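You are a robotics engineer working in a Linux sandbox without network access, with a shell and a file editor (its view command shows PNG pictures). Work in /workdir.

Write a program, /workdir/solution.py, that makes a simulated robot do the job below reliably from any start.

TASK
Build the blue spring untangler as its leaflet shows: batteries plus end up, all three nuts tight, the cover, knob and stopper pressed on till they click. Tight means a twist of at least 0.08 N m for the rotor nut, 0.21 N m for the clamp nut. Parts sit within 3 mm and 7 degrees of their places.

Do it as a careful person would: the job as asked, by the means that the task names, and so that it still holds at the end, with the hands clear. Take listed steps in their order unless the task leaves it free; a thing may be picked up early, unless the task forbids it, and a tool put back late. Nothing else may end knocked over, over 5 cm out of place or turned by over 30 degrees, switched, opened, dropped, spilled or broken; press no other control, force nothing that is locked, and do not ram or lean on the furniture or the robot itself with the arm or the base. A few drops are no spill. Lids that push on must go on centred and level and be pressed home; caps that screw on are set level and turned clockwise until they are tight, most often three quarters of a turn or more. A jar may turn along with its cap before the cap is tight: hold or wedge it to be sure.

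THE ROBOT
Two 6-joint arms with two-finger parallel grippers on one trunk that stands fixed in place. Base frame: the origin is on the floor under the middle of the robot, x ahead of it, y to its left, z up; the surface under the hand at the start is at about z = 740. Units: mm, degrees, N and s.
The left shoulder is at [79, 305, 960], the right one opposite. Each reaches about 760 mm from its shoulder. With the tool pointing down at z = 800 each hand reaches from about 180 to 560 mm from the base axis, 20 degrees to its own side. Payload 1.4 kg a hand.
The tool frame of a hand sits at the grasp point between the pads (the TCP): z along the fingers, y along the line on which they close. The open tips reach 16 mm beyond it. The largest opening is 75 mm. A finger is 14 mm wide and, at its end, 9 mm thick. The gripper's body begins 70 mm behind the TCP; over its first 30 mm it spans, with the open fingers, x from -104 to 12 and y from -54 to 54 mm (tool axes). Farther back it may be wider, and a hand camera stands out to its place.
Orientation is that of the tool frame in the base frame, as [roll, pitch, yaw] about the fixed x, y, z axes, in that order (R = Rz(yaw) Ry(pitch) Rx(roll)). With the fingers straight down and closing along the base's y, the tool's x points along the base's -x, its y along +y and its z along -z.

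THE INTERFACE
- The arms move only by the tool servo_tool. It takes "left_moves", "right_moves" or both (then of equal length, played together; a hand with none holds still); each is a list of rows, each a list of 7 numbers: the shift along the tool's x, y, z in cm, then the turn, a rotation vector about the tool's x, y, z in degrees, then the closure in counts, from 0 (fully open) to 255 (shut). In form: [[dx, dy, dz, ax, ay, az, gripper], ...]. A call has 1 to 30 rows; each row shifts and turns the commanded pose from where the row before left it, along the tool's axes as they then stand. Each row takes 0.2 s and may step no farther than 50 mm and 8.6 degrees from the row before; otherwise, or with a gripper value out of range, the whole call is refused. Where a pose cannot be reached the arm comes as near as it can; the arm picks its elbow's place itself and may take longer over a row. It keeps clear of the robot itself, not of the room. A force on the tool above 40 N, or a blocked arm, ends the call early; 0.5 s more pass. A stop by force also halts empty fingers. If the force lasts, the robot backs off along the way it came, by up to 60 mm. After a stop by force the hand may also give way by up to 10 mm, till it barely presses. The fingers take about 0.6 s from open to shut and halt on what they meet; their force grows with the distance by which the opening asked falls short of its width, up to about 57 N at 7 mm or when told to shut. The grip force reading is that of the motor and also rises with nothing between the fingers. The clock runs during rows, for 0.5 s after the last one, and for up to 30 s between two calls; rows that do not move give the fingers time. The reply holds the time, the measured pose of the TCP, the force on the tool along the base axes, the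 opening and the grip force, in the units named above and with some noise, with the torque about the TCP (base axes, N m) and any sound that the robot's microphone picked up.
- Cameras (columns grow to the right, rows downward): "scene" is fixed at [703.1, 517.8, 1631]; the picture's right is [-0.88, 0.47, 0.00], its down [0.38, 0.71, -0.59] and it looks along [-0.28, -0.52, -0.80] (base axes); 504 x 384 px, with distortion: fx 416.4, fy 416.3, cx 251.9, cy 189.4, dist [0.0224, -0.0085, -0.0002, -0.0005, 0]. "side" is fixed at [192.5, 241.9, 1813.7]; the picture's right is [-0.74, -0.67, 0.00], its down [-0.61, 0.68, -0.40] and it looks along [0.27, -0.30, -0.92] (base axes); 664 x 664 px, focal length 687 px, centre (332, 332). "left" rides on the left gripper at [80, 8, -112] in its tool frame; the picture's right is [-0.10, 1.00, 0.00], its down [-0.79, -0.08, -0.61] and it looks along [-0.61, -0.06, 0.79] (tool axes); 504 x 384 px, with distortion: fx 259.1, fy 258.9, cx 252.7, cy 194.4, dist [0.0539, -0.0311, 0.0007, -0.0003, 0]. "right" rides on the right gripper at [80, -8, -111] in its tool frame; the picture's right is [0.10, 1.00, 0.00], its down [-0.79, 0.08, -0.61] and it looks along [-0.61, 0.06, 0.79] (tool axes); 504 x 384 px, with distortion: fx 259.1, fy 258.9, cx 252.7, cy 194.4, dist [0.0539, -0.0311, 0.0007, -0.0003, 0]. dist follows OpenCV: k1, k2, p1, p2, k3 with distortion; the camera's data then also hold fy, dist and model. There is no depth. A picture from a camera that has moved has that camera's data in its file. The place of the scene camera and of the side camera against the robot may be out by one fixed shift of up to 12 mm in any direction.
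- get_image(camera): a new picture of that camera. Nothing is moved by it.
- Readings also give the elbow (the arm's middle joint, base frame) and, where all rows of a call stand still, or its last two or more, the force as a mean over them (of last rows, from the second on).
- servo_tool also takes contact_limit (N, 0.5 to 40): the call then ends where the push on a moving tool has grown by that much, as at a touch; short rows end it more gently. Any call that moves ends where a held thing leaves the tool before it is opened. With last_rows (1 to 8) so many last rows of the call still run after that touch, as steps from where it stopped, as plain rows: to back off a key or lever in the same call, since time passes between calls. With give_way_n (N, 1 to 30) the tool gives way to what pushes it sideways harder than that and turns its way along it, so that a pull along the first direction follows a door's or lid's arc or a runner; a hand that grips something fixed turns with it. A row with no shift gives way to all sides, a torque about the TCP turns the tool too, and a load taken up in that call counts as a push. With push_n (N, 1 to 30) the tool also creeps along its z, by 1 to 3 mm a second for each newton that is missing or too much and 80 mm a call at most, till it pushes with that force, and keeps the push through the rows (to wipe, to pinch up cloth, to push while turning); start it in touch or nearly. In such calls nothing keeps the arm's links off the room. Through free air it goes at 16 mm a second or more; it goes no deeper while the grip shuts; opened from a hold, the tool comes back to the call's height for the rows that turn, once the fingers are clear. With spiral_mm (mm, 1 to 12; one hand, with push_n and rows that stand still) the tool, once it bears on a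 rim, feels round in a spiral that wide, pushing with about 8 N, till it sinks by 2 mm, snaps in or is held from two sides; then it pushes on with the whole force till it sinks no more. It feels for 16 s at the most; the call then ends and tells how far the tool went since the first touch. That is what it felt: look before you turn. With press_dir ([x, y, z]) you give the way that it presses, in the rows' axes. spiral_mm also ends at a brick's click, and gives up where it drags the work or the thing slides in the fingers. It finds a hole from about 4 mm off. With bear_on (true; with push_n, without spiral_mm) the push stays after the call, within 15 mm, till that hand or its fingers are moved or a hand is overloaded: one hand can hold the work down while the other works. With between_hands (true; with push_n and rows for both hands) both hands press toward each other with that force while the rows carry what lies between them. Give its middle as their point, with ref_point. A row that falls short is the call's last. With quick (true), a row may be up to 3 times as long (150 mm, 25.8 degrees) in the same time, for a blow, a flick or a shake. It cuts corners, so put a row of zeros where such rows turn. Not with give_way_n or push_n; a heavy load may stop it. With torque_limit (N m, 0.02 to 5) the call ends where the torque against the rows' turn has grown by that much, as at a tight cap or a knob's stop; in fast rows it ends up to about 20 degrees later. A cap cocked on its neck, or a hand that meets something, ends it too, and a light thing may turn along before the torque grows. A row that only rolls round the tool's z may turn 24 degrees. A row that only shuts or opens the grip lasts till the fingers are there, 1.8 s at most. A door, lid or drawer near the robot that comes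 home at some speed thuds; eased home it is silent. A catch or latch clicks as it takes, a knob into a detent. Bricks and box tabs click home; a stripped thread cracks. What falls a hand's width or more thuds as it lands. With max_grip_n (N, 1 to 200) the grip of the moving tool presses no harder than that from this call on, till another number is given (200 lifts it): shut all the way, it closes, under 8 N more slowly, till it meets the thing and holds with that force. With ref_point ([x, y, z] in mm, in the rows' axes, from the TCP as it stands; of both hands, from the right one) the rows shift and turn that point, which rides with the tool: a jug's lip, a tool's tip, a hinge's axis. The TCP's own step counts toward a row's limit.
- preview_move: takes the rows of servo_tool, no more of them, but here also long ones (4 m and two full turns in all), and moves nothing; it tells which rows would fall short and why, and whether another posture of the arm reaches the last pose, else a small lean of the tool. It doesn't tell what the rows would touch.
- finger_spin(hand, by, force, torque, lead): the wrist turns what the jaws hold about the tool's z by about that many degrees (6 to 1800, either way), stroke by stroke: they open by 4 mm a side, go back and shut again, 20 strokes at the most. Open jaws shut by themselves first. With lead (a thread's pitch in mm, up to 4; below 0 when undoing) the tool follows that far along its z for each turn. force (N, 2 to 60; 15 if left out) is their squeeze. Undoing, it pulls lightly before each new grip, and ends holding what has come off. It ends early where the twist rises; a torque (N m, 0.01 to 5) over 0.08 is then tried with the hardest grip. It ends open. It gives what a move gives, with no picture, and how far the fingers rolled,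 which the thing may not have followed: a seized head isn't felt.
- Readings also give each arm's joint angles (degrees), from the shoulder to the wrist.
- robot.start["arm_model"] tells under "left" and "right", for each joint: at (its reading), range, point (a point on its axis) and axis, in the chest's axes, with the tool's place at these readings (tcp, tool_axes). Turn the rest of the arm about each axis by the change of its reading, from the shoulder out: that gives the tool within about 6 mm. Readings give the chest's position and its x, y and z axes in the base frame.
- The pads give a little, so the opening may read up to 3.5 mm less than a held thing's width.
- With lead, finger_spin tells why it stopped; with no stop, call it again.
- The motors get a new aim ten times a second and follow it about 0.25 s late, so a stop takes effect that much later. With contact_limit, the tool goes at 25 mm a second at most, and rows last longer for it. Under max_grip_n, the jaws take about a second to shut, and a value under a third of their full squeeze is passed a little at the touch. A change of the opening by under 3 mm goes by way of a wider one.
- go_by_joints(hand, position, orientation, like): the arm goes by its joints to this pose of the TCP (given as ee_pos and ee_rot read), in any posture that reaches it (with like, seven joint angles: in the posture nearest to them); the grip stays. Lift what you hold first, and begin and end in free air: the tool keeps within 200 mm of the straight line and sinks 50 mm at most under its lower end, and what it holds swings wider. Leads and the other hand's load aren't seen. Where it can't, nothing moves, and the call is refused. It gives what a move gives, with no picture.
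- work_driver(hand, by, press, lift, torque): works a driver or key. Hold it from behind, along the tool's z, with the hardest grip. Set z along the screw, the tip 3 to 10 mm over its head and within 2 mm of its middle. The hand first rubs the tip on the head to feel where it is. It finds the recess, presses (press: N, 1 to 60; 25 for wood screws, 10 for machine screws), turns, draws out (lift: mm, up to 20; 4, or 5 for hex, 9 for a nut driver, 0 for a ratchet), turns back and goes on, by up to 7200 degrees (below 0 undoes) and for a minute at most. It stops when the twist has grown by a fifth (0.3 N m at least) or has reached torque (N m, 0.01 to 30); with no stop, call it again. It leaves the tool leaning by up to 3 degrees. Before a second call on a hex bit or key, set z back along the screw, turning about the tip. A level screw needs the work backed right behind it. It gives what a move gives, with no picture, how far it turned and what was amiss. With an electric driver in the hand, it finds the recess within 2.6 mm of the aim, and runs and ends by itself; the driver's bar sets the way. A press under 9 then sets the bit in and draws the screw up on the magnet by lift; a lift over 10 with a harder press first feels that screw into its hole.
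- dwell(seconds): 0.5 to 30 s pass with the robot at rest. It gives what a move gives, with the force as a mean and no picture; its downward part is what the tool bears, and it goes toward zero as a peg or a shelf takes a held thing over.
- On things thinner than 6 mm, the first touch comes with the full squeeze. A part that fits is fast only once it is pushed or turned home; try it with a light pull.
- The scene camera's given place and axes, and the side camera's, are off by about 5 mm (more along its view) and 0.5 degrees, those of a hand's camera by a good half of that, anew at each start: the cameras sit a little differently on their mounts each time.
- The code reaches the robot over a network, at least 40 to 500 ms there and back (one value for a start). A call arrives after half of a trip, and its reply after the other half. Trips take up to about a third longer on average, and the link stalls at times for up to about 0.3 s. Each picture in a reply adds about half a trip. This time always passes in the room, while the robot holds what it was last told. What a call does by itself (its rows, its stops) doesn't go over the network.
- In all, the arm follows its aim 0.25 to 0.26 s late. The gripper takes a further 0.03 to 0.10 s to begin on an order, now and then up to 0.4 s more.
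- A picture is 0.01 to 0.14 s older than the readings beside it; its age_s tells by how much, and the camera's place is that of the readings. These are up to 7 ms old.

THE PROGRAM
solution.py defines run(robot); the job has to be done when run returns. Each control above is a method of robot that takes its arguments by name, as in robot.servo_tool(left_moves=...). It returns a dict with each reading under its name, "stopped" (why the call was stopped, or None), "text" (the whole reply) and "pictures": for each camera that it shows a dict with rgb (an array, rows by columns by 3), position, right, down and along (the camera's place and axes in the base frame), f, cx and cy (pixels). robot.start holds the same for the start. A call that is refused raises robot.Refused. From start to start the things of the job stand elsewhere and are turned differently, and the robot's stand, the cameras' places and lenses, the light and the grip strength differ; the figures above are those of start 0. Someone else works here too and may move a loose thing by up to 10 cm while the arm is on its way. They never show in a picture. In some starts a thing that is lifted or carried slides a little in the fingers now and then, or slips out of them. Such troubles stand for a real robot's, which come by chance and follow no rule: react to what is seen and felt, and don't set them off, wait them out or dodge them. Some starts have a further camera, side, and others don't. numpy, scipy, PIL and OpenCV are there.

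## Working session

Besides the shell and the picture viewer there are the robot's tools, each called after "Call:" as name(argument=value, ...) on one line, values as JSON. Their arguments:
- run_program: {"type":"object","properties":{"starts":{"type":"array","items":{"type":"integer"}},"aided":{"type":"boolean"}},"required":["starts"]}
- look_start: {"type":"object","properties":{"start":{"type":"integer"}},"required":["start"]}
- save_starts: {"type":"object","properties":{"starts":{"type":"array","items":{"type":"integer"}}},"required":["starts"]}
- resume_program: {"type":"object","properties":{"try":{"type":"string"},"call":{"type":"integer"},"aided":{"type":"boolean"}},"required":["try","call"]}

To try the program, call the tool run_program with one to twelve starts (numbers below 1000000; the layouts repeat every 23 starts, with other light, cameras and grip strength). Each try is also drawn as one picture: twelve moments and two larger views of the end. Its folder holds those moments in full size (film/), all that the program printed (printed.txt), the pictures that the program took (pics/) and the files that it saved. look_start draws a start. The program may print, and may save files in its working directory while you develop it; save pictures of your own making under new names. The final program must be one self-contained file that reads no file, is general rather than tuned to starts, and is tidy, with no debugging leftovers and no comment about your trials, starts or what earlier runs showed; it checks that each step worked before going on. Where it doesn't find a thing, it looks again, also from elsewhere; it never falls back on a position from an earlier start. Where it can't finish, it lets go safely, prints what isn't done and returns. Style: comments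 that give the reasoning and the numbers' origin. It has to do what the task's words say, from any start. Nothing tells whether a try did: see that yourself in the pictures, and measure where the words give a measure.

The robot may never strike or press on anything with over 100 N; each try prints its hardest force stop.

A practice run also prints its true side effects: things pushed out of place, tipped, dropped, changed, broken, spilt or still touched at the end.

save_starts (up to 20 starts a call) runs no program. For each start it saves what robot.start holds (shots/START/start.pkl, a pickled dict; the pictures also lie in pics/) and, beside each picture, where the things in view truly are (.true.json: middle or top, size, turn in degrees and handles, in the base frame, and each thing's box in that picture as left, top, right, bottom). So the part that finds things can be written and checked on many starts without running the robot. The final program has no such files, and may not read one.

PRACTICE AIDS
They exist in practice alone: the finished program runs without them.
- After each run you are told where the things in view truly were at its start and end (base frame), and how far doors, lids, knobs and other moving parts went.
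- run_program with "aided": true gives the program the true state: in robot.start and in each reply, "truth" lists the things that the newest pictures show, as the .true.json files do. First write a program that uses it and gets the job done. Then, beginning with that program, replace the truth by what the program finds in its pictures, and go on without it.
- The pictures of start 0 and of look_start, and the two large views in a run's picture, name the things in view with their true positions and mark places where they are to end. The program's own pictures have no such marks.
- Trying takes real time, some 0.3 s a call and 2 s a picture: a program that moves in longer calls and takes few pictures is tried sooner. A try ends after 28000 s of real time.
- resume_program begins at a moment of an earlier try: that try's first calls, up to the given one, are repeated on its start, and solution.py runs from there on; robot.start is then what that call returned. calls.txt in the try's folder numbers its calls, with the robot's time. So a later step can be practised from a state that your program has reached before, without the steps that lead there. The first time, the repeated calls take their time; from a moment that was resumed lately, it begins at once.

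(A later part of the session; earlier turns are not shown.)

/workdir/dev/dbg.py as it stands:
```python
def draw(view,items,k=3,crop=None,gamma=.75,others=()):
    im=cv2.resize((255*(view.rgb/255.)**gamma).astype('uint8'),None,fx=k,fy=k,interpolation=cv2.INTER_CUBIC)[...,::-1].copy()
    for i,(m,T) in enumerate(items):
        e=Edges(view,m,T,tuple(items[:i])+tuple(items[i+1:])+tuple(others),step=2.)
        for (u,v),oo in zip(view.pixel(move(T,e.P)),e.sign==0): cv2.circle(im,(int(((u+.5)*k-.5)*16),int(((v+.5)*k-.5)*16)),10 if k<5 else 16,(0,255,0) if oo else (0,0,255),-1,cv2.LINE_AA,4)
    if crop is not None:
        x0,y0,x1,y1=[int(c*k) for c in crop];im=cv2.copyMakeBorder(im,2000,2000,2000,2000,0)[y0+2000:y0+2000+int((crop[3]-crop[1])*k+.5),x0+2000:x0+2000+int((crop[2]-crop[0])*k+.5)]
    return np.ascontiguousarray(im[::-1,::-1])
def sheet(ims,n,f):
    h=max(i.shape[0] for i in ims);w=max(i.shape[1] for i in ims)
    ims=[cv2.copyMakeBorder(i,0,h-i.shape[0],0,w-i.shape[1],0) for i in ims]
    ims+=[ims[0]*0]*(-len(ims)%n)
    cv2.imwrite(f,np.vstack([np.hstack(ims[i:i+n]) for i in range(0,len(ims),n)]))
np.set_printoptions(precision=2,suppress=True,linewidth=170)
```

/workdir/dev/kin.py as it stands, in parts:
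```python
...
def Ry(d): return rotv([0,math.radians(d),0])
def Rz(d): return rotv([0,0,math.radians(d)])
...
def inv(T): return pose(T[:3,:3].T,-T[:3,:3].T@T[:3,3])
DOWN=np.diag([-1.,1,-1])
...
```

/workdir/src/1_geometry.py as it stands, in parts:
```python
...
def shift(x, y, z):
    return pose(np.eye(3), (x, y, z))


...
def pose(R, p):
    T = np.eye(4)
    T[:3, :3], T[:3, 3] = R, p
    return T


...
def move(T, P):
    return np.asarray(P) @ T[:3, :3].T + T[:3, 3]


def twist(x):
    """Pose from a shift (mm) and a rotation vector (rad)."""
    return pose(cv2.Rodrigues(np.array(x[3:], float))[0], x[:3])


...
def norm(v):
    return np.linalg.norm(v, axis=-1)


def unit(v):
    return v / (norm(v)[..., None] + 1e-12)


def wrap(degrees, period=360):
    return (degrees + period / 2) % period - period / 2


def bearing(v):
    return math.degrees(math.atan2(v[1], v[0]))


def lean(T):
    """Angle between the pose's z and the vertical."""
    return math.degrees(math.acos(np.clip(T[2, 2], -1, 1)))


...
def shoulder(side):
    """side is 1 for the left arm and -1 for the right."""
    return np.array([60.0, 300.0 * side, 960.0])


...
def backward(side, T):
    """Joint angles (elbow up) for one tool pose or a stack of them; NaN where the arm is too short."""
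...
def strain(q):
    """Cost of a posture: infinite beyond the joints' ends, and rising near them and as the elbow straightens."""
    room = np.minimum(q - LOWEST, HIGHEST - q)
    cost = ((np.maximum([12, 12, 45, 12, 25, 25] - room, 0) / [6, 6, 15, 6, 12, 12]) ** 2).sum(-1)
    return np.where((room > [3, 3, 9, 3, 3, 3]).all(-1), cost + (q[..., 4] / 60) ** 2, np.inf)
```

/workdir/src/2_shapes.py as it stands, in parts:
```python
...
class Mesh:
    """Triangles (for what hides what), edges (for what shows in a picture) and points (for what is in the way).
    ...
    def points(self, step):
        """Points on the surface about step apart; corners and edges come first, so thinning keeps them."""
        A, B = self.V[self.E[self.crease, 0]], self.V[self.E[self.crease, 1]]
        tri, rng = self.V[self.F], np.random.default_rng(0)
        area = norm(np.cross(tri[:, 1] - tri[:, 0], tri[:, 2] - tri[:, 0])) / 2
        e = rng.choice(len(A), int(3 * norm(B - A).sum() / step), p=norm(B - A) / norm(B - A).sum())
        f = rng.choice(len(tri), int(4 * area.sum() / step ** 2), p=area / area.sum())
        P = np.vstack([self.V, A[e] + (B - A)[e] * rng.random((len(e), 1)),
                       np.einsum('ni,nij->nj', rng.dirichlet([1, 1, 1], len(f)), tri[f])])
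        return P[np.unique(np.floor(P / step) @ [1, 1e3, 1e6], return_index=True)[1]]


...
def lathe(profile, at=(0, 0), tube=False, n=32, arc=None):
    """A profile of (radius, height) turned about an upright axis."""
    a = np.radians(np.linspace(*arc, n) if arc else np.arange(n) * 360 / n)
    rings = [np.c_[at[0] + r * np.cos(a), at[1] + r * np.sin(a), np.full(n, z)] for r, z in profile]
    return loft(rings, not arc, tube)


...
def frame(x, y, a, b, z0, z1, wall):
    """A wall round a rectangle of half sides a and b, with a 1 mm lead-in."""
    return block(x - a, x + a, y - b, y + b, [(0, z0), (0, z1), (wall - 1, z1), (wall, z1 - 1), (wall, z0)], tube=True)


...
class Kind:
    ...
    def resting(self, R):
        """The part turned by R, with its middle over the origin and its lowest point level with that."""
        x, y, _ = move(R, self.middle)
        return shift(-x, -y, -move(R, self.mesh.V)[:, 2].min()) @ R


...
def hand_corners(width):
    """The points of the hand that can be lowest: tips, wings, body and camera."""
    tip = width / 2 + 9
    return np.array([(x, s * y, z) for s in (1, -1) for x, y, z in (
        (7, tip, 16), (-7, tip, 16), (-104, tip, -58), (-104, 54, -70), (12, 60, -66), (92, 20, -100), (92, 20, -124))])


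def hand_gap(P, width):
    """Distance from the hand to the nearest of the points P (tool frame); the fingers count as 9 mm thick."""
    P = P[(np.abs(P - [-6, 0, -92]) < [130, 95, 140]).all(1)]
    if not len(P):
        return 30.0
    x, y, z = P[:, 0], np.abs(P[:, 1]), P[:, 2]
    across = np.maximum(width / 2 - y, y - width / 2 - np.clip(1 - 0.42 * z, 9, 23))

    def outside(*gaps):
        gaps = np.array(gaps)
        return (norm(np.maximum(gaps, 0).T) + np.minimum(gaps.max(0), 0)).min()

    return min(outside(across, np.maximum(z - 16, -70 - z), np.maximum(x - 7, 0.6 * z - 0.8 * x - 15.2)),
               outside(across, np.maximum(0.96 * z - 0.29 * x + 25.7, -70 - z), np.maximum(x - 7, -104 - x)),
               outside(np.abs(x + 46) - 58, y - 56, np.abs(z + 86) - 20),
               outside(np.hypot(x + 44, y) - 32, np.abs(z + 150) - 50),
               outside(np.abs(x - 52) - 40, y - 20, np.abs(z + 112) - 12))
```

```bash
cd /workdir; cat > src/5_planner.py <<'EOF'


# ---------------------------------------------------------------- what goes where

class Step:
    """One part's place. depth: how far it goes down from where it first could catch on something.

    on: the step whose part carries this one. click: it is pressed home. torque: it is screwed down (N m).
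    """

    def __init__(self, kind, x, y, z, depth, on=None, click=False, torque=0.0):
        self.kind, self.seat, self.depth = kind, shift(x, y, z), depth
        self.on, self.click, self.torque, self.part = on, click, torque, None


def leaflet_steps():
    """In the leaflet's order; of two like parts the farther goes first, so that the nearer doesn't hide its place."""
    rotor, plate = Step(ROTOR, 0, 0, HOUSING + 9.9, 21), Step(PLATE, 0, 0, HOUSING + 59.6, 26.4)
    hopper = Step(HOPPER, 0, 0, HOUSING + 61.3, 7.2, plate)
    return [Step(CELL, CELLS[0] + 14.5, CELLS[1], DECK, 32.7), Step(CELL, CELLS[0] - 14.5, CELLS[1], DECK, 32.7),
            Step(DIAL, *KNOB, 29, 8.9, click=True), Step(COVER, *CELLS, 35.6, 7.1, click=True),
            Step(SPACER, 0, 0, HOUSING, 31), rotor, Step(ROTOR_NUT, 0, 0, HOUSING + 18.8, 12.1, torque=0.08),
            Step(PEG, 0, SOCKET, HOUSING + 18.8, 6.9, rotor), Step(PEG, 0, -SOCKET, HOUSING + 18.8, 6.9, rotor),
            Step(BIN, CUP, 0, DECK, 4.8), Step(DRUM, 0, 0, HOUSING, 7.6), Step(SLIDE, CHUTE, 0, HOUSING, 7.3), plate,
            Step(CLAMP_NUT, 0, POST, HOUSING + 68.5, 17.5, torque=0.21),
            Step(CLAMP_NUT, 0, -POST, HOUSING + 68.5, 17.5, torque=0.21),
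            hopper, Step(STOPPER, 0, 0, HOUSING + 98.2, 4.6, hopper, click=True)]


class Part:
    """A part as last seen; T is its pose in the frame of the untangler's base."""

    def __init__(self, kind, T):
        self.kind, self.T, self.fitted, self.tried = kind, T, False, []

    def points(self):
        return move(self.T, self.kind.points)

    def middle(self):
        return move(self.T, self.kind.middle)


# ---------------------------------------------------------------- grips
# A grip is a heading about the part's z and an angle about the line on which the fingers close (0: from
# straight above). The steps are finer near the steepest angles at which the hand still clears the table.

ANGLES = np.r_[-180:-50:10, -50:-30:4, -30:40:5, 40:66:3, 70:180:10]
RISE = 45.0  # a hand comes straight down this far: more than the deepest seat and the tallest part above a grip


def hold_on(kind, angle, rest):
    """The tool's pose on a part that gives the pads the longest hold, and the cost of that hold.

    The tips stay above the kind's floor, and 2 mm over the table that the part lies on in the pose rest.
    """
    R = Ry(-angle) @ DOWN
    x, z = np.meshgrid(np.arange(-15, 15.1), np.arange(kind.zone[0] - 15, kind.zone[1] + 15))
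    at = np.c_[x.ravel(), np.zeros(x.size), z.ravel()]
    tips = at[:, None] + move(R, [(7, 0, 16), (-7, 0, 16)])
    fits = (move(rest, tips)[..., 2].min(1) >= 2) & ((tips[..., 2].min(1) >= kind.floor) | (abs(angle) > 66))
    line = np.linspace(*kind.zone, 12)[:, None] * [0, 0, 1]
    on_pad = (line - at[:, None]) @ R[:3, :3]
    inside = np.minimum(7 - np.abs(on_pad[..., 0]), np.minimum(16 - on_pad[..., 2], on_pad[..., 2] + 6))
    hold = np.clip(inside / 4, 0, 1).mean(1) * np.ptp(kind.zone) * fits
    best = np.argmax(hold - 0.01 * np.abs(at[:, 0]) + 0.005 * at[:, 2])
    return shift(*at[best]) @ R, 6 / hold[best] if hold[best] > 1.5 else np.inf


class Grips:
    """Every grip that a part offers as it lies: the fingers must close nearly level."""

    known = {}

    def __init__(self, kind, T):
        rest, rows = kind.resting(pose(T[:3, :3], 0)), []
        for heading, width in kind.widths.items():
            seen_as = rest @ Rz(heading)
            for k, angle in enumerate(ANGLES):
                if abs(seen_as[2, 1]) < 0.08 + 0.05 * (kind is SLIDE) and (seen_as @ Ry(-angle))[2, 2] > 0.45:
                    key = kind.name, k, tuple(np.round(seen_as[2] * [10, 10, 10, 1]))
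                    if key not in self.known:
                        self.known[key] = hold_on(kind, angle, seen_as)
                    G, cost = self.known[key]
                    rows.append((Rz(heading) @ G, heading, k, width, cost))
        rows = rows or [(np.eye(4), 0, 0, 0, np.inf)]
        self.G, self.heading, self.angle, self.width, self.cost = (np.array(column) for column in zip(*rows))


class Site:
    """What each grip costs an arm where a part is taken up or put down; the way is checked only when asked.

    turns are the turns about z that leave the part as good as the same.
    """

    def __init__(self, arm, kind, grips, T, obstacles, turns=(0,)):
        self.arm, self.T, self.turns = arm, T, np.array(turns)
        keys = (self.turns[:, None] + grips.heading) % 360 * 100 + grips.angle
        _, first, slot = np.unique(keys, return_index=True, return_inverse=True)
        turn, grip = np.unravel_index(first, keys.shape)
        self.slot, self.width = slot.reshape(keys.shape), grips.width[grip]
        self.tools = T @ Rz(self.turns[turn]) @ grips.G[grip]
        low = self.tools[:, 2, :3] @ hand_corners(60)[[2, 3, 4, 5, 6, 9, 10, 11, 12, 13]].T + self.tools[:, 2, 3:] - TABLE
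        tilt = np.degrees(np.arcsin(np.clip(self.tools[:, 2, 0] * -1, -1, 1)))
        # at 10 degrees of tilt a push straight down puts no moment on the soft wrist
        self.cost = (np.maximum(strain(arm.joints(self.tools)), strain(arm.joints(up(RISE) @ self.tools)))
                     + ((tilt - 10) / 30) ** 2 + np.where(low.min(1) < 3, np.inf, crowding(low.min(1) / 3)))
        self.opening = np.full(len(first), np.nan)
        self.obstacles, self.own = obstacles[norm(obstacles - T[:3, 3]) < 260], move(T, kind.points)

    def check(self, k):
        """Choose the opening that leaves most room on the way straight down, and add the cost of what it leaves."""
        to_tool, width = inv(self.tools[k]), self.width[k]
        way = np.arange(0, RISE + 1, 9)[:, None, None] * self.tools[k, 2, :3]
        if hand_gap((move(to_tool, self.own) - way).reshape(-1, 3), width + 4) < 0.2:
            self.opening[k], self.cost[k] = 0, np.inf
            return
        P = move(to_tool, self.obstacles)
        P = (P[(np.abs(P - [-6, 0, -92]) < [150, 110, 165]).all(1)] - way).reshape(-1, 3)
        best = -np.inf
        for play in (8, 5, 3):
            opening = min(width + 2 * play, 74)
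            room = min(hand_gap(P, opening), play)
            if room > best:
                best, self.opening[k] = room, opening
            if room >= play - 3:
                break
        self.cost[k] += crowding(best) if best > 0.5 else np.inf


def crowding(room):
    """Cost of passing this close (mm); the hand's place is good to about 1.5 mm."""
    return (np.maximum(5.5 - room, 0) / 1.5) ** 2


class Carry:
    """The cheapest way for one arm to take a part from one site to another; cost is infinite if there is none."""

    def __init__(self, grips, start, end, worst):
        self.cost, self.arm = np.inf, start.arm
        while True:
            total = grips.cost + start.cost[start.slot] + end.cost[end.slot]
            turn, grip = np.unravel_index(np.argmin(total), total.shape)
            a, b = start.slot[0, grip], end.slot[turn, grip]
            if not total[turn, grip] < worst:
                return
            if np.isnan(start.opening[a]):
                start.check(a)
            elif np.isnan(end.opening[b]):
                end.check(b)
            else:
                break
        self.cost, self.G, self.width = total[turn, grip], grips.G[grip], grips.width[grip]
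        self.start, self.end = start.T, end.T @ Rz(end.turns[turn])
        self.opening, self.release = start.opening[a], end.opening[b]


def symmetries(kind):
    return np.arange(0, 360, 360 // kind.fold if kind.fold else 10)


class Bench:
    """Everything on the table, and the search for ways to move the parts about on it."""

    FIXED = np.vstack([BASE.points(3.5), FURNITURE.points(7)])
    SHEET = LEAFLET.points(9)
    DIRECT = 16  # a dearer carry is worth setting the part down on the way

    def __init__(self, belief, arms):
        self.belief, self.arms, self.parts, self.steps = belief, arms, [], leaflet_steps()
        self.leaflet = shift(105, 0, 0)

    def world(self, T):
        return self.belief.base() @ T

    def obstacles(self, without=None, also=()):
        clouds = [self.FIXED, move(self.leaflet @ shift(-4, 0, 0), self.SHEET)]
        clouds += [part.points() for part in self.parts + list(also) if part is not without]
        return move(self.belief.base(), np.vstack(clouds))

    def seat(self, step):
        """A seat that another part provides goes with that part as it was seen to lie, level."""
        if not step.on or not step.on.part:
            return step.seat
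        T = step.on.part.T
        yaw = wrap(bearing(T[:, 0]), 180) if step.on.kind.fold else 0
        return shift(*T[:2, 3], 0) @ Rz(yaw) @ step.seat

    def carry(self, part, start, end, turns, obstacles, worst=60):
        """The best carry of either arm between two poses in the base's frame."""
        grips, best = Grips(part.kind, start), None
        for arm in self.arms:
            site = Site(arm, part.kind, grips, self.world(start), obstacles)
            for tool in part.tried:
                site.cost += 6 * np.exp(-norm((site.tools - tool)[:, :3].reshape(-1, 12) * ([5, 5, 5, 0.05] * 3)))
            way = Carry(grips, site, Site(arm, part.kind, grips, self.world(end), obstacles, turns), worst)
            if way.cost < worst:
                best, worst = way, way.cost
        return best

    def spots(self, part, obstacles, count=4):
        """Free places on the table within easy reach, the best first."""
        x, y = np.meshgrid(np.arange(BENCH[0] + 30, 120, 12), np.arange(BENCH[2] + 50, BENCH[3] - 50, 12))
        grid = np.c_[x.ravel(), y.ravel(), np.zeros(x.size)]
        taken = np.ones((450, 550), np.uint8)
        cells = np.clip((move(inv(self.belief.base()), obstacles)[:, :2] + (350, 550)) // 2, 0, (449, 549)).astype(int)
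        taken[cells[:, 0], cells[:, 1]] = 0
        cells = ((grid[:, :2] + (350, 550)) // 2).astype(int)
        room = cv2.distanceTransform(taken, cv2.DIST_L2, 3)[cells[:, 0], cells[:, 1]] * 2 - part.kind.radius
        reach = np.array([norm(move(self.belief.base(), grid)[:, :2] - shoulder(arm.side)[:2]) for arm in self.arms])
        cost = (np.maximum(45 - room, 0) / 10) ** 2 + ((reach.min(0) - 380) / 70) ** 2 + np.where(room < 12, np.inf, 0)
        found = []
        for bias in (0, reach[0] / 60, reach[1] / 60, reach.max(0) / 30, 0, 0)[:count]:
            k = np.argmin(cost + bias)
            if np.isfinite(cost[k]):
                found.append(shift(*grid[k]))
                cost[norm(grid - grid[k]) < 45] = np.inf
        return found

    def detour(self, part, start, seat, obstacles, later, worst=60, depth=1):
        """The first carry of the best way by a spot on the table, and the whole way's cost.

        later are the obstacles that there will be when the part goes on from the spot.
        """
        kind, best = part.kind, None
        upright, rest = lean(start) < 10, kind.resting(pose(start[:3, :3], 0))
        poses = [np.eye(4)]
        if not upright:
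            # the hand can't tilt through quite a right angle, but a part let go leaning by 7 degrees stands up
            axis = unit(np.cross(rest[2, :3], [0, 0, 1]) + [0, 1e-9, 0])
            poses.append(kind.resting(twist(np.r_[0, 0, 0, axis * math.radians(7)])))
        for spot in self.spots(part, later):
            for stand in poses + [rest] * (depth > 1 and not upright):
                round_part = kind.fold == 0 and lean(stand) < 1
                period = 360 // max(kind.fold, 1) if lean(stand) < 1 else 360
                for yaw in (0,) if round_part else range(0, period, 20):
                    T = spot @ Rz(yaw) @ stand
                    first = self.carry(part, start, T, symmetries(kind) if lean(stand) < 1 else (0,), obstacles, worst)
                    if first is None:
                        continue
                    then = T if lean(stand) > 10 else spot @ Rz(yaw)
                    onward = self.carry(Part(kind, then), then, seat, symmetries(kind), later, worst - first.cost)
                    cost = first.cost + (onward.cost if onward else np.inf)
                    if onward is None and depth > 1:
                        cost = first.cost + 8 + self.detour(Part(kind, then), then, seat, later, later,
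                                                            worst - first.cost - 8)[1]
                    if cost < worst:
                        best, worst = first, cost
                        if depth > 1 and cost < 45:
                            return best, cost
        return best, worst if best else np.inf

    def plan(self, part, step):
        """The next carry toward the step's seat, and whether it ends there."""
        obstacles, seat = self.obstacles(part), self.seat(step)
        direct = self.carry(part, part.T, seat, symmetries(part.kind), obstacles)
        if direct and direct.cost < self.DIRECT:
            return direct, True
        first, _ = self.detour(part, part.T, seat, obstacles, obstacles, direct.cost - 2 if direct else 70)
        if first is None and direct is None:
            first, _ = self.detour(part, part.T, seat, obstacles, obstacles, 90, 2)
        return (first, False) if first else (direct, True)
EOF
cat > p1.py <<'EOF'
import sys,time,pickle
for f in ('1_geometry','2_shapes','5_planner'): exec(open(f'src/{f}.py').read())
np.set_printoptions(precision=1,suppress=True,linewidth=170)
L=pickle.load(open('layouts.pkl','rb'))
KN={'battery cell':CELL,'beater peg':PEG,'spacer ring':SPACER,'beater rotor':ROTOR,'untangler drum':DRUM,'outlet chute':SLIDE,'spring cup':BIN,'drum plate':PLATE,'feed hopper':HOPPER,'battery cover':COVER,'speed knob':DIAL,'rotor nut':ROTOR_NUT,'clamp nut':CLAMP_NUT}
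def true_base(s):
    x,y=L[s][0][:2,3];return shift(535.4 if x<560 else 585.4,round((y-8-54.5)/50)*50+54.5,740)
def true_pose(t):
    k=KN[t['name']];R=Rz(t['yaw']+(0 if k is CLAMP_NUT else 90))
    if t['tilt']>10: return shift(*t['centre'][:2],740)@R@k.rests[1]
    return shift(*t['centre'][:2],t['foot_top_z'][0])@R
class A:
    def __init__(s,side): s.side=side
    def joints(s,T): return backward(s.side,T)
class Bf:
    def __init__(s,B): s.B=B
    def base(s): return s.B
def desc(c):
    T=c.start@c.G;U=c.end@c.G;f=lambda T:f"{bearing(-T[:3,0]+T[:3,2]*0):.0f}/{math.degrees(math.asin(-T[2,0])):.0f}"
    return f"{'LR'[c.arm.side<0]} {c.cost:.0f} {f(T)}>{f(U)}"
if __name__=='__main__':
  for s in [int(a) for a in sys.argv[1:]] or range(23):
    B=true_base(s);b=Bench(Bf(B),[A(1),A(-1)]);b.leaflet=shift(115,0,0);t0=time.time()
    b.parts=[Part(KN[t['name']],inv(B)@true_pose(t)) for t in L[s][1]];b.parts.append(Part(STOPPER,shift(-230,390,0)));out=[]
    for st in b.steps:
        p=[p for p in b.parts if p.kind is st.kind and not p.fitted][0];txt=[]
        for k in range(4):
            c,final=b.plan(p,st)
            if c is None: txt.append(f'NONE at {p.T[:2,3]} r={min(norm((B@p.T)[:2,3]-shoulder(x)[:2]) for x in (1,-1)):.0f}');break
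            txt.append(desc(c));p.T=inv(B)@c.end
            if final: break
            if lean(p.T)<10: p.T=shift(*p.T[:2,3],0)@Rz(bearing(p.T[:,0]))
        p.T=b.seat(st);p.fitted=True;st.part=p
        if len(txt)>1 or c is None or c.cost>12 or len(sys.argv)>1: out.append(f"{st.kind.name}: "+' | '.join(txt))
    print(s,B[:2,3],f'{time.time()-t0:.0f}s','; '.join(out),flush=True)
EOF
time OMP_NUM_THREADS=1 python p1.py 0 5
```

```text
Traceback (most recent call last):
  File "/workdir/p1.py", line 2, in <module>
    for f in ('1_geometry','2_shapes','5_planner'): exec(open(f'src/{f}.py').read())
                                                    ~~~~^^^^^^^^^^^^^^^^^^^^^^^^^^^^
  File "<string>", line 200, in <module>
  File "<string>", line 169, in __init__
  File "<string>", line 45, in points
  File "numpy/random/_generator.pyx", line 894, in numpy.random._generator.Generator.choice
ValueError: Probabilities do not sum to 1. See Notes section of docstring for more information.

real	0m1.008s
user	0m0.817s
sys	0m0.106s
```

```bash
cd /workdir; sed -n '45p;200p' src/2_shapes.py; python - <<'EOF'
exec(open('src/1_geometry.py').read());exec(open('src/2_shapes.py').read().split('# ---------------------------------------------------------------- the kit')[0])
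m=Mesh(lathe([(12.7, 0), (12.7, 15.8), (11.2, 17.3)]));print(m.crease.sum(),len(m.E))
m=Mesh(lathe([(3.1, 0), (4.15, 1.1), (4.15, 31), (3.1, 32.1)], n=20));print(m.crease.sum(),len(m.E))
EOF
```

```text
        e = rng.choice(len(A), int(3 * norm(B - A).sum() / step), p=norm(B - A) / norm(B - A).sum())
PEG = Kind('peg', 'red', 0, (13, 30), 12, 8.4, (SIDE,),
32 160
0 140
```

```bash
cd /workdir; python - <<'EOF'
s=open('src/2_shapes.py').read()
s=s.replace("A, B = self.V[self.E[self.crease, 0]], self.V[self.E[self.crease, 1]]","A, B = self.V[self.E[:, 0]], self.V[self.E[:, 1]]")
open('src/2_shapes.py','w').write(s)
EOF
time OMP_NUM_THREADS=1 python p1.py 0 5
```

```text
0 [ 535.4 -145.5] 15s battery: L 3 -28/35>-20/35; battery: L 2 -22/35>-10/35; speed knob: R 1 59/15>80/15; battery cover: L 5 -52/49>0/49; spacer: R 12 43/49>10/49; rotor: R 12 48/52>-0/52; rotor nut: R 7 -26/52>80/52; peg: R 1 -15/25>80/25; peg: R 2 -17/25>90/25; cup: R 1 101/20>0/20; drum: R 1 -70/20>50/20; chute: R 2 -79/20>0/20; plate: R 3 48/25>-40/25; clamp nut: R 2 13/25>60/25; clamp nut: R 2 101/20>60/20; hopper: R 1 -9/25>30/25; stopper: R 3 70/35>-30/35
5 [585.4  54.5] 34s battery: L 3 -10/35>-20/35; battery: L 2 7/30>-10/30; speed knob: L 1 -18/15>-90/15; battery cover: L 8 -75/49>0/49; spacer: L 8 6/46>-10/46; rotor: R 13 91/52>-0/52; rotor nut: L 6 7/46>-80/46; peg: NONE at [ 106.3 -317. ] r=633; peg: R 0 -8/15>40/15 | L 7 -50/40>-70/40; cup: L 1 28/20>-0/20; drum: R 4 -14/49>60/49; chute: R 4 -29/40>0/40; plate: R 4 16/40>60/40 | L 4 50/40>-50/40; clamp nut: L 3 -85/35>-0/35; clamp nut: L 4 -40/46>-60/46; hopper: R 4 88/-17>30/52; stopper: L 3 90/40>-30/40
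real	0m49.111s
user	0m48.310s
sys	0m0.776s
```

```bash
cd /workdir; python - <<'EOF'
s=open('src/2_shapes.py').read()
s=s.replace("""    across = np.maximum(width / 2 - y, y - width / 2 - np.clip(1 - 0.42 * z, 9, 23))
""","""    thick = np.clip(2 - 0.42 * z, 0, 23) * np.clip(1 - 0.5 * (x - 7) / (0.75 * np.minimum(z, 0) - 26), 0.5, 1)
    across = np.maximum(width / 2 - y, y - width / 2 - np.maximum(thick, 9))
""")
open('src/2_shapes.py','w').write(s)
EOF
(OMP_NUM_THREADS=1 python p1.py $(seq 0 2 22) > /tmp/a.txt &  OMP_NUM_THREADS=1 python p1.py $(seq 1 2 22) > /tmp/b.txt; wait); cat /tmp/a.txt /tmp/b.txt | sort -n | python -c "
import sys,re
for l in sys.stdin:
    h,r=re.match(r'(.*?s) (.*)',l).groups()
    print(h,'; '.join(x for x in r.split('; ') if 'NONE' in x or '|' in x or max(int(c) for c in re.findall(r'[LR] (\d+)',x))>11))
"
```

```text
0 [ 535.4 -145.5] 12s 
1 [585.4 -95.5] 50s rotor: L 12 -57/49>-10/49; peg: NONE at [77.6 27.5] r=646; chute: R 1 -4/10>-120/10 | R 1 60/20>0/20
2 [ 535.4 -145.5] 20s rotor: L 12 -5/49>-10/49
3 [535.4   4.5] 52s battery: L 15 -6/58>-10/58; battery cover: L 4 52/30>-60/30 | L 3 -60/43>0/43; clamp nut: NONE at [ 90.6 -13.5] r=636
4 [535.4  54.5] 26s drum: R 1 -40/15>150/15 | L 1 -70/25>-50/25
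5 [585.4  54.5] 30s peg: NONE at [ 106.3 -317. ] r=633; peg: R 0 -8/15>40/15 | L 7 -50/40>-70/40; plate: R 4 16/40>60/40 | L 4 50/40>-50/40
6 [535.4  54.5] 80s rotor: L 20 -22/52>-30/52 | L 5 10/20>-70/20; drum: R 0 -31/10>150/10 | L 1 -70/25>-50/25
7 [535.4  54.5] 36s drum: R 2 3/35>80/35 | L 1 -130/25>-50/25
8 [535.4 -45.5] 17s 
9 [535.4  54.5] 42s drum: R 3 9/40>90/40 | L 1 -130/25>-50/25
10 [535.4 -95.5] 38s drum: R 2 1/30>120/30 | R 1 -40/25>60/25; hopper: R 12 -28/19>-90/-50
11 [ 535.4 -145.5] 12s rotor: L 13 -5/52>-60/52
12 [535.4 254.5] 47s battery cover: NONE at [163.6 360.5] r=712; drum: R 0 120/10>10/10 | L 1 -40/15>-60/15; chute: R 1 -44/10>120/10 | L 1 -60/20>0/20
13 [535.4  54.5] 35s cup: L 1 10/25>10/25 | L 1 -80/20>0/20
14 [535.4 254.5] 51s rotor: L 13 22/52>-60/52; chute: L 11 -30/41>-10/41 | R 4 -10/-20>-50/42 | L 1 40/20>0/20; plate: R 7 24/49>110/49 | L 2 -20/15>-40/15
15 [535.4  54.5] 23s 
16 [535.4  54.5] 40s drum: NONE at [ 193.6 -227.5] r=681
17 [585.4 -95.5] 42s rotor: L 16 20/52>-10/52; chute: R 2 2/35>50/35 | R 1 -40/20>0/20
18 [ 535.4 -145.5] 66s clamp nut: NONE at [ 80.6 -30.5] r=570
19 [535.4 -45.5] 10s 
20 [535.4  54.5] 22s 
21 [535.4 -45.5] 27s battery cover: NONE at [-215.4  369.5] r=261; chute: R 1 -49/5>70/5 | R 1 -20/20>0/20
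22 [535.4 -45.5] 14s 
```

```bash
cd /workdir; cat > s8.py <<'EOF'
exec(open('p1.py').read().split("if __name__")[0])
for s in range(23):
    B=true_base(s)
    for t in L[s][1]:
        T=true_pose(t);side=1 if T[1,3]>0 else -1;d=T[:2,3]-shoulder(side)[:2];r=norm(d)
        if r>665 or (t['name']=='battery cover' and (r>600 or r<300)): print(s,t['name'],round(r),'rel',(inv(B)@T)[:2,3],'yaw off radial',round(wrap(bearing(T[:,0])-bearing(d),180)))
ims=[]
exec(open('dev/dbg.py').read().split('def sheet')[1].join(['def sheet','']))
for s,n in ((12,'battery cover'),(16,'untangler drum'),(1,'beater peg'),(5,'beater peg'),(28,'beater peg'),(3,'battery cell'),(14,'outlet chute'),(37,'outlet chute')):
    t=max([t for t in L[s][1] if t['name']==n],key=lambda t:t['centre'][0]);st=pickle.load(open(f'shots/{s}/start.pkl','rb'));p=st['pictures'].get('side',st['pictures']['scene'])
    c=(np.array(t['centre'])-p['position'])@np.c_[p['right'],p['down'],p['along']];u,v=(c[:2]/c[2]*p['f']+[p['cx'],p['cy']]).astype(int)
    ims.append(cv2.resize(np.pad(p['rgb'],((60,60),(60,60),(0,0)))[v:v+120,u:u+120,::-1],None,fx=3.5,fy=3.5,interpolation=cv2.INTER_CUBIC))
sheet(ims,4,'v/a.png')
EOF
OMP_NUM_THREADS=1 python s8.py
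```

```text
0 battery cover 626 rel [139.6 330.5] yaw off radial -41
0 rotor nut 681 rel [ 187.6 -308.5] yaw off radial 7
3 battery cell 667 rel [191.6 301.5] yaw off radial -7
11 speed knob 672 rel [190.6 357.5] yaw off radial -72
12 battery cover 712 rel [163.6 360.5] yaw off radial 12
14 drum plate 674 rel [ 145.6 -291.5] yaw off radial -89
16 untangler drum 681 rel [ 193.6 -227.5] yaw off radial 67
17 beater rotor 686 rel [159.6 351.5] yaw off radial 34
21 battery cover 261 rel [-215.4  369.5] yaw off radial 27
```

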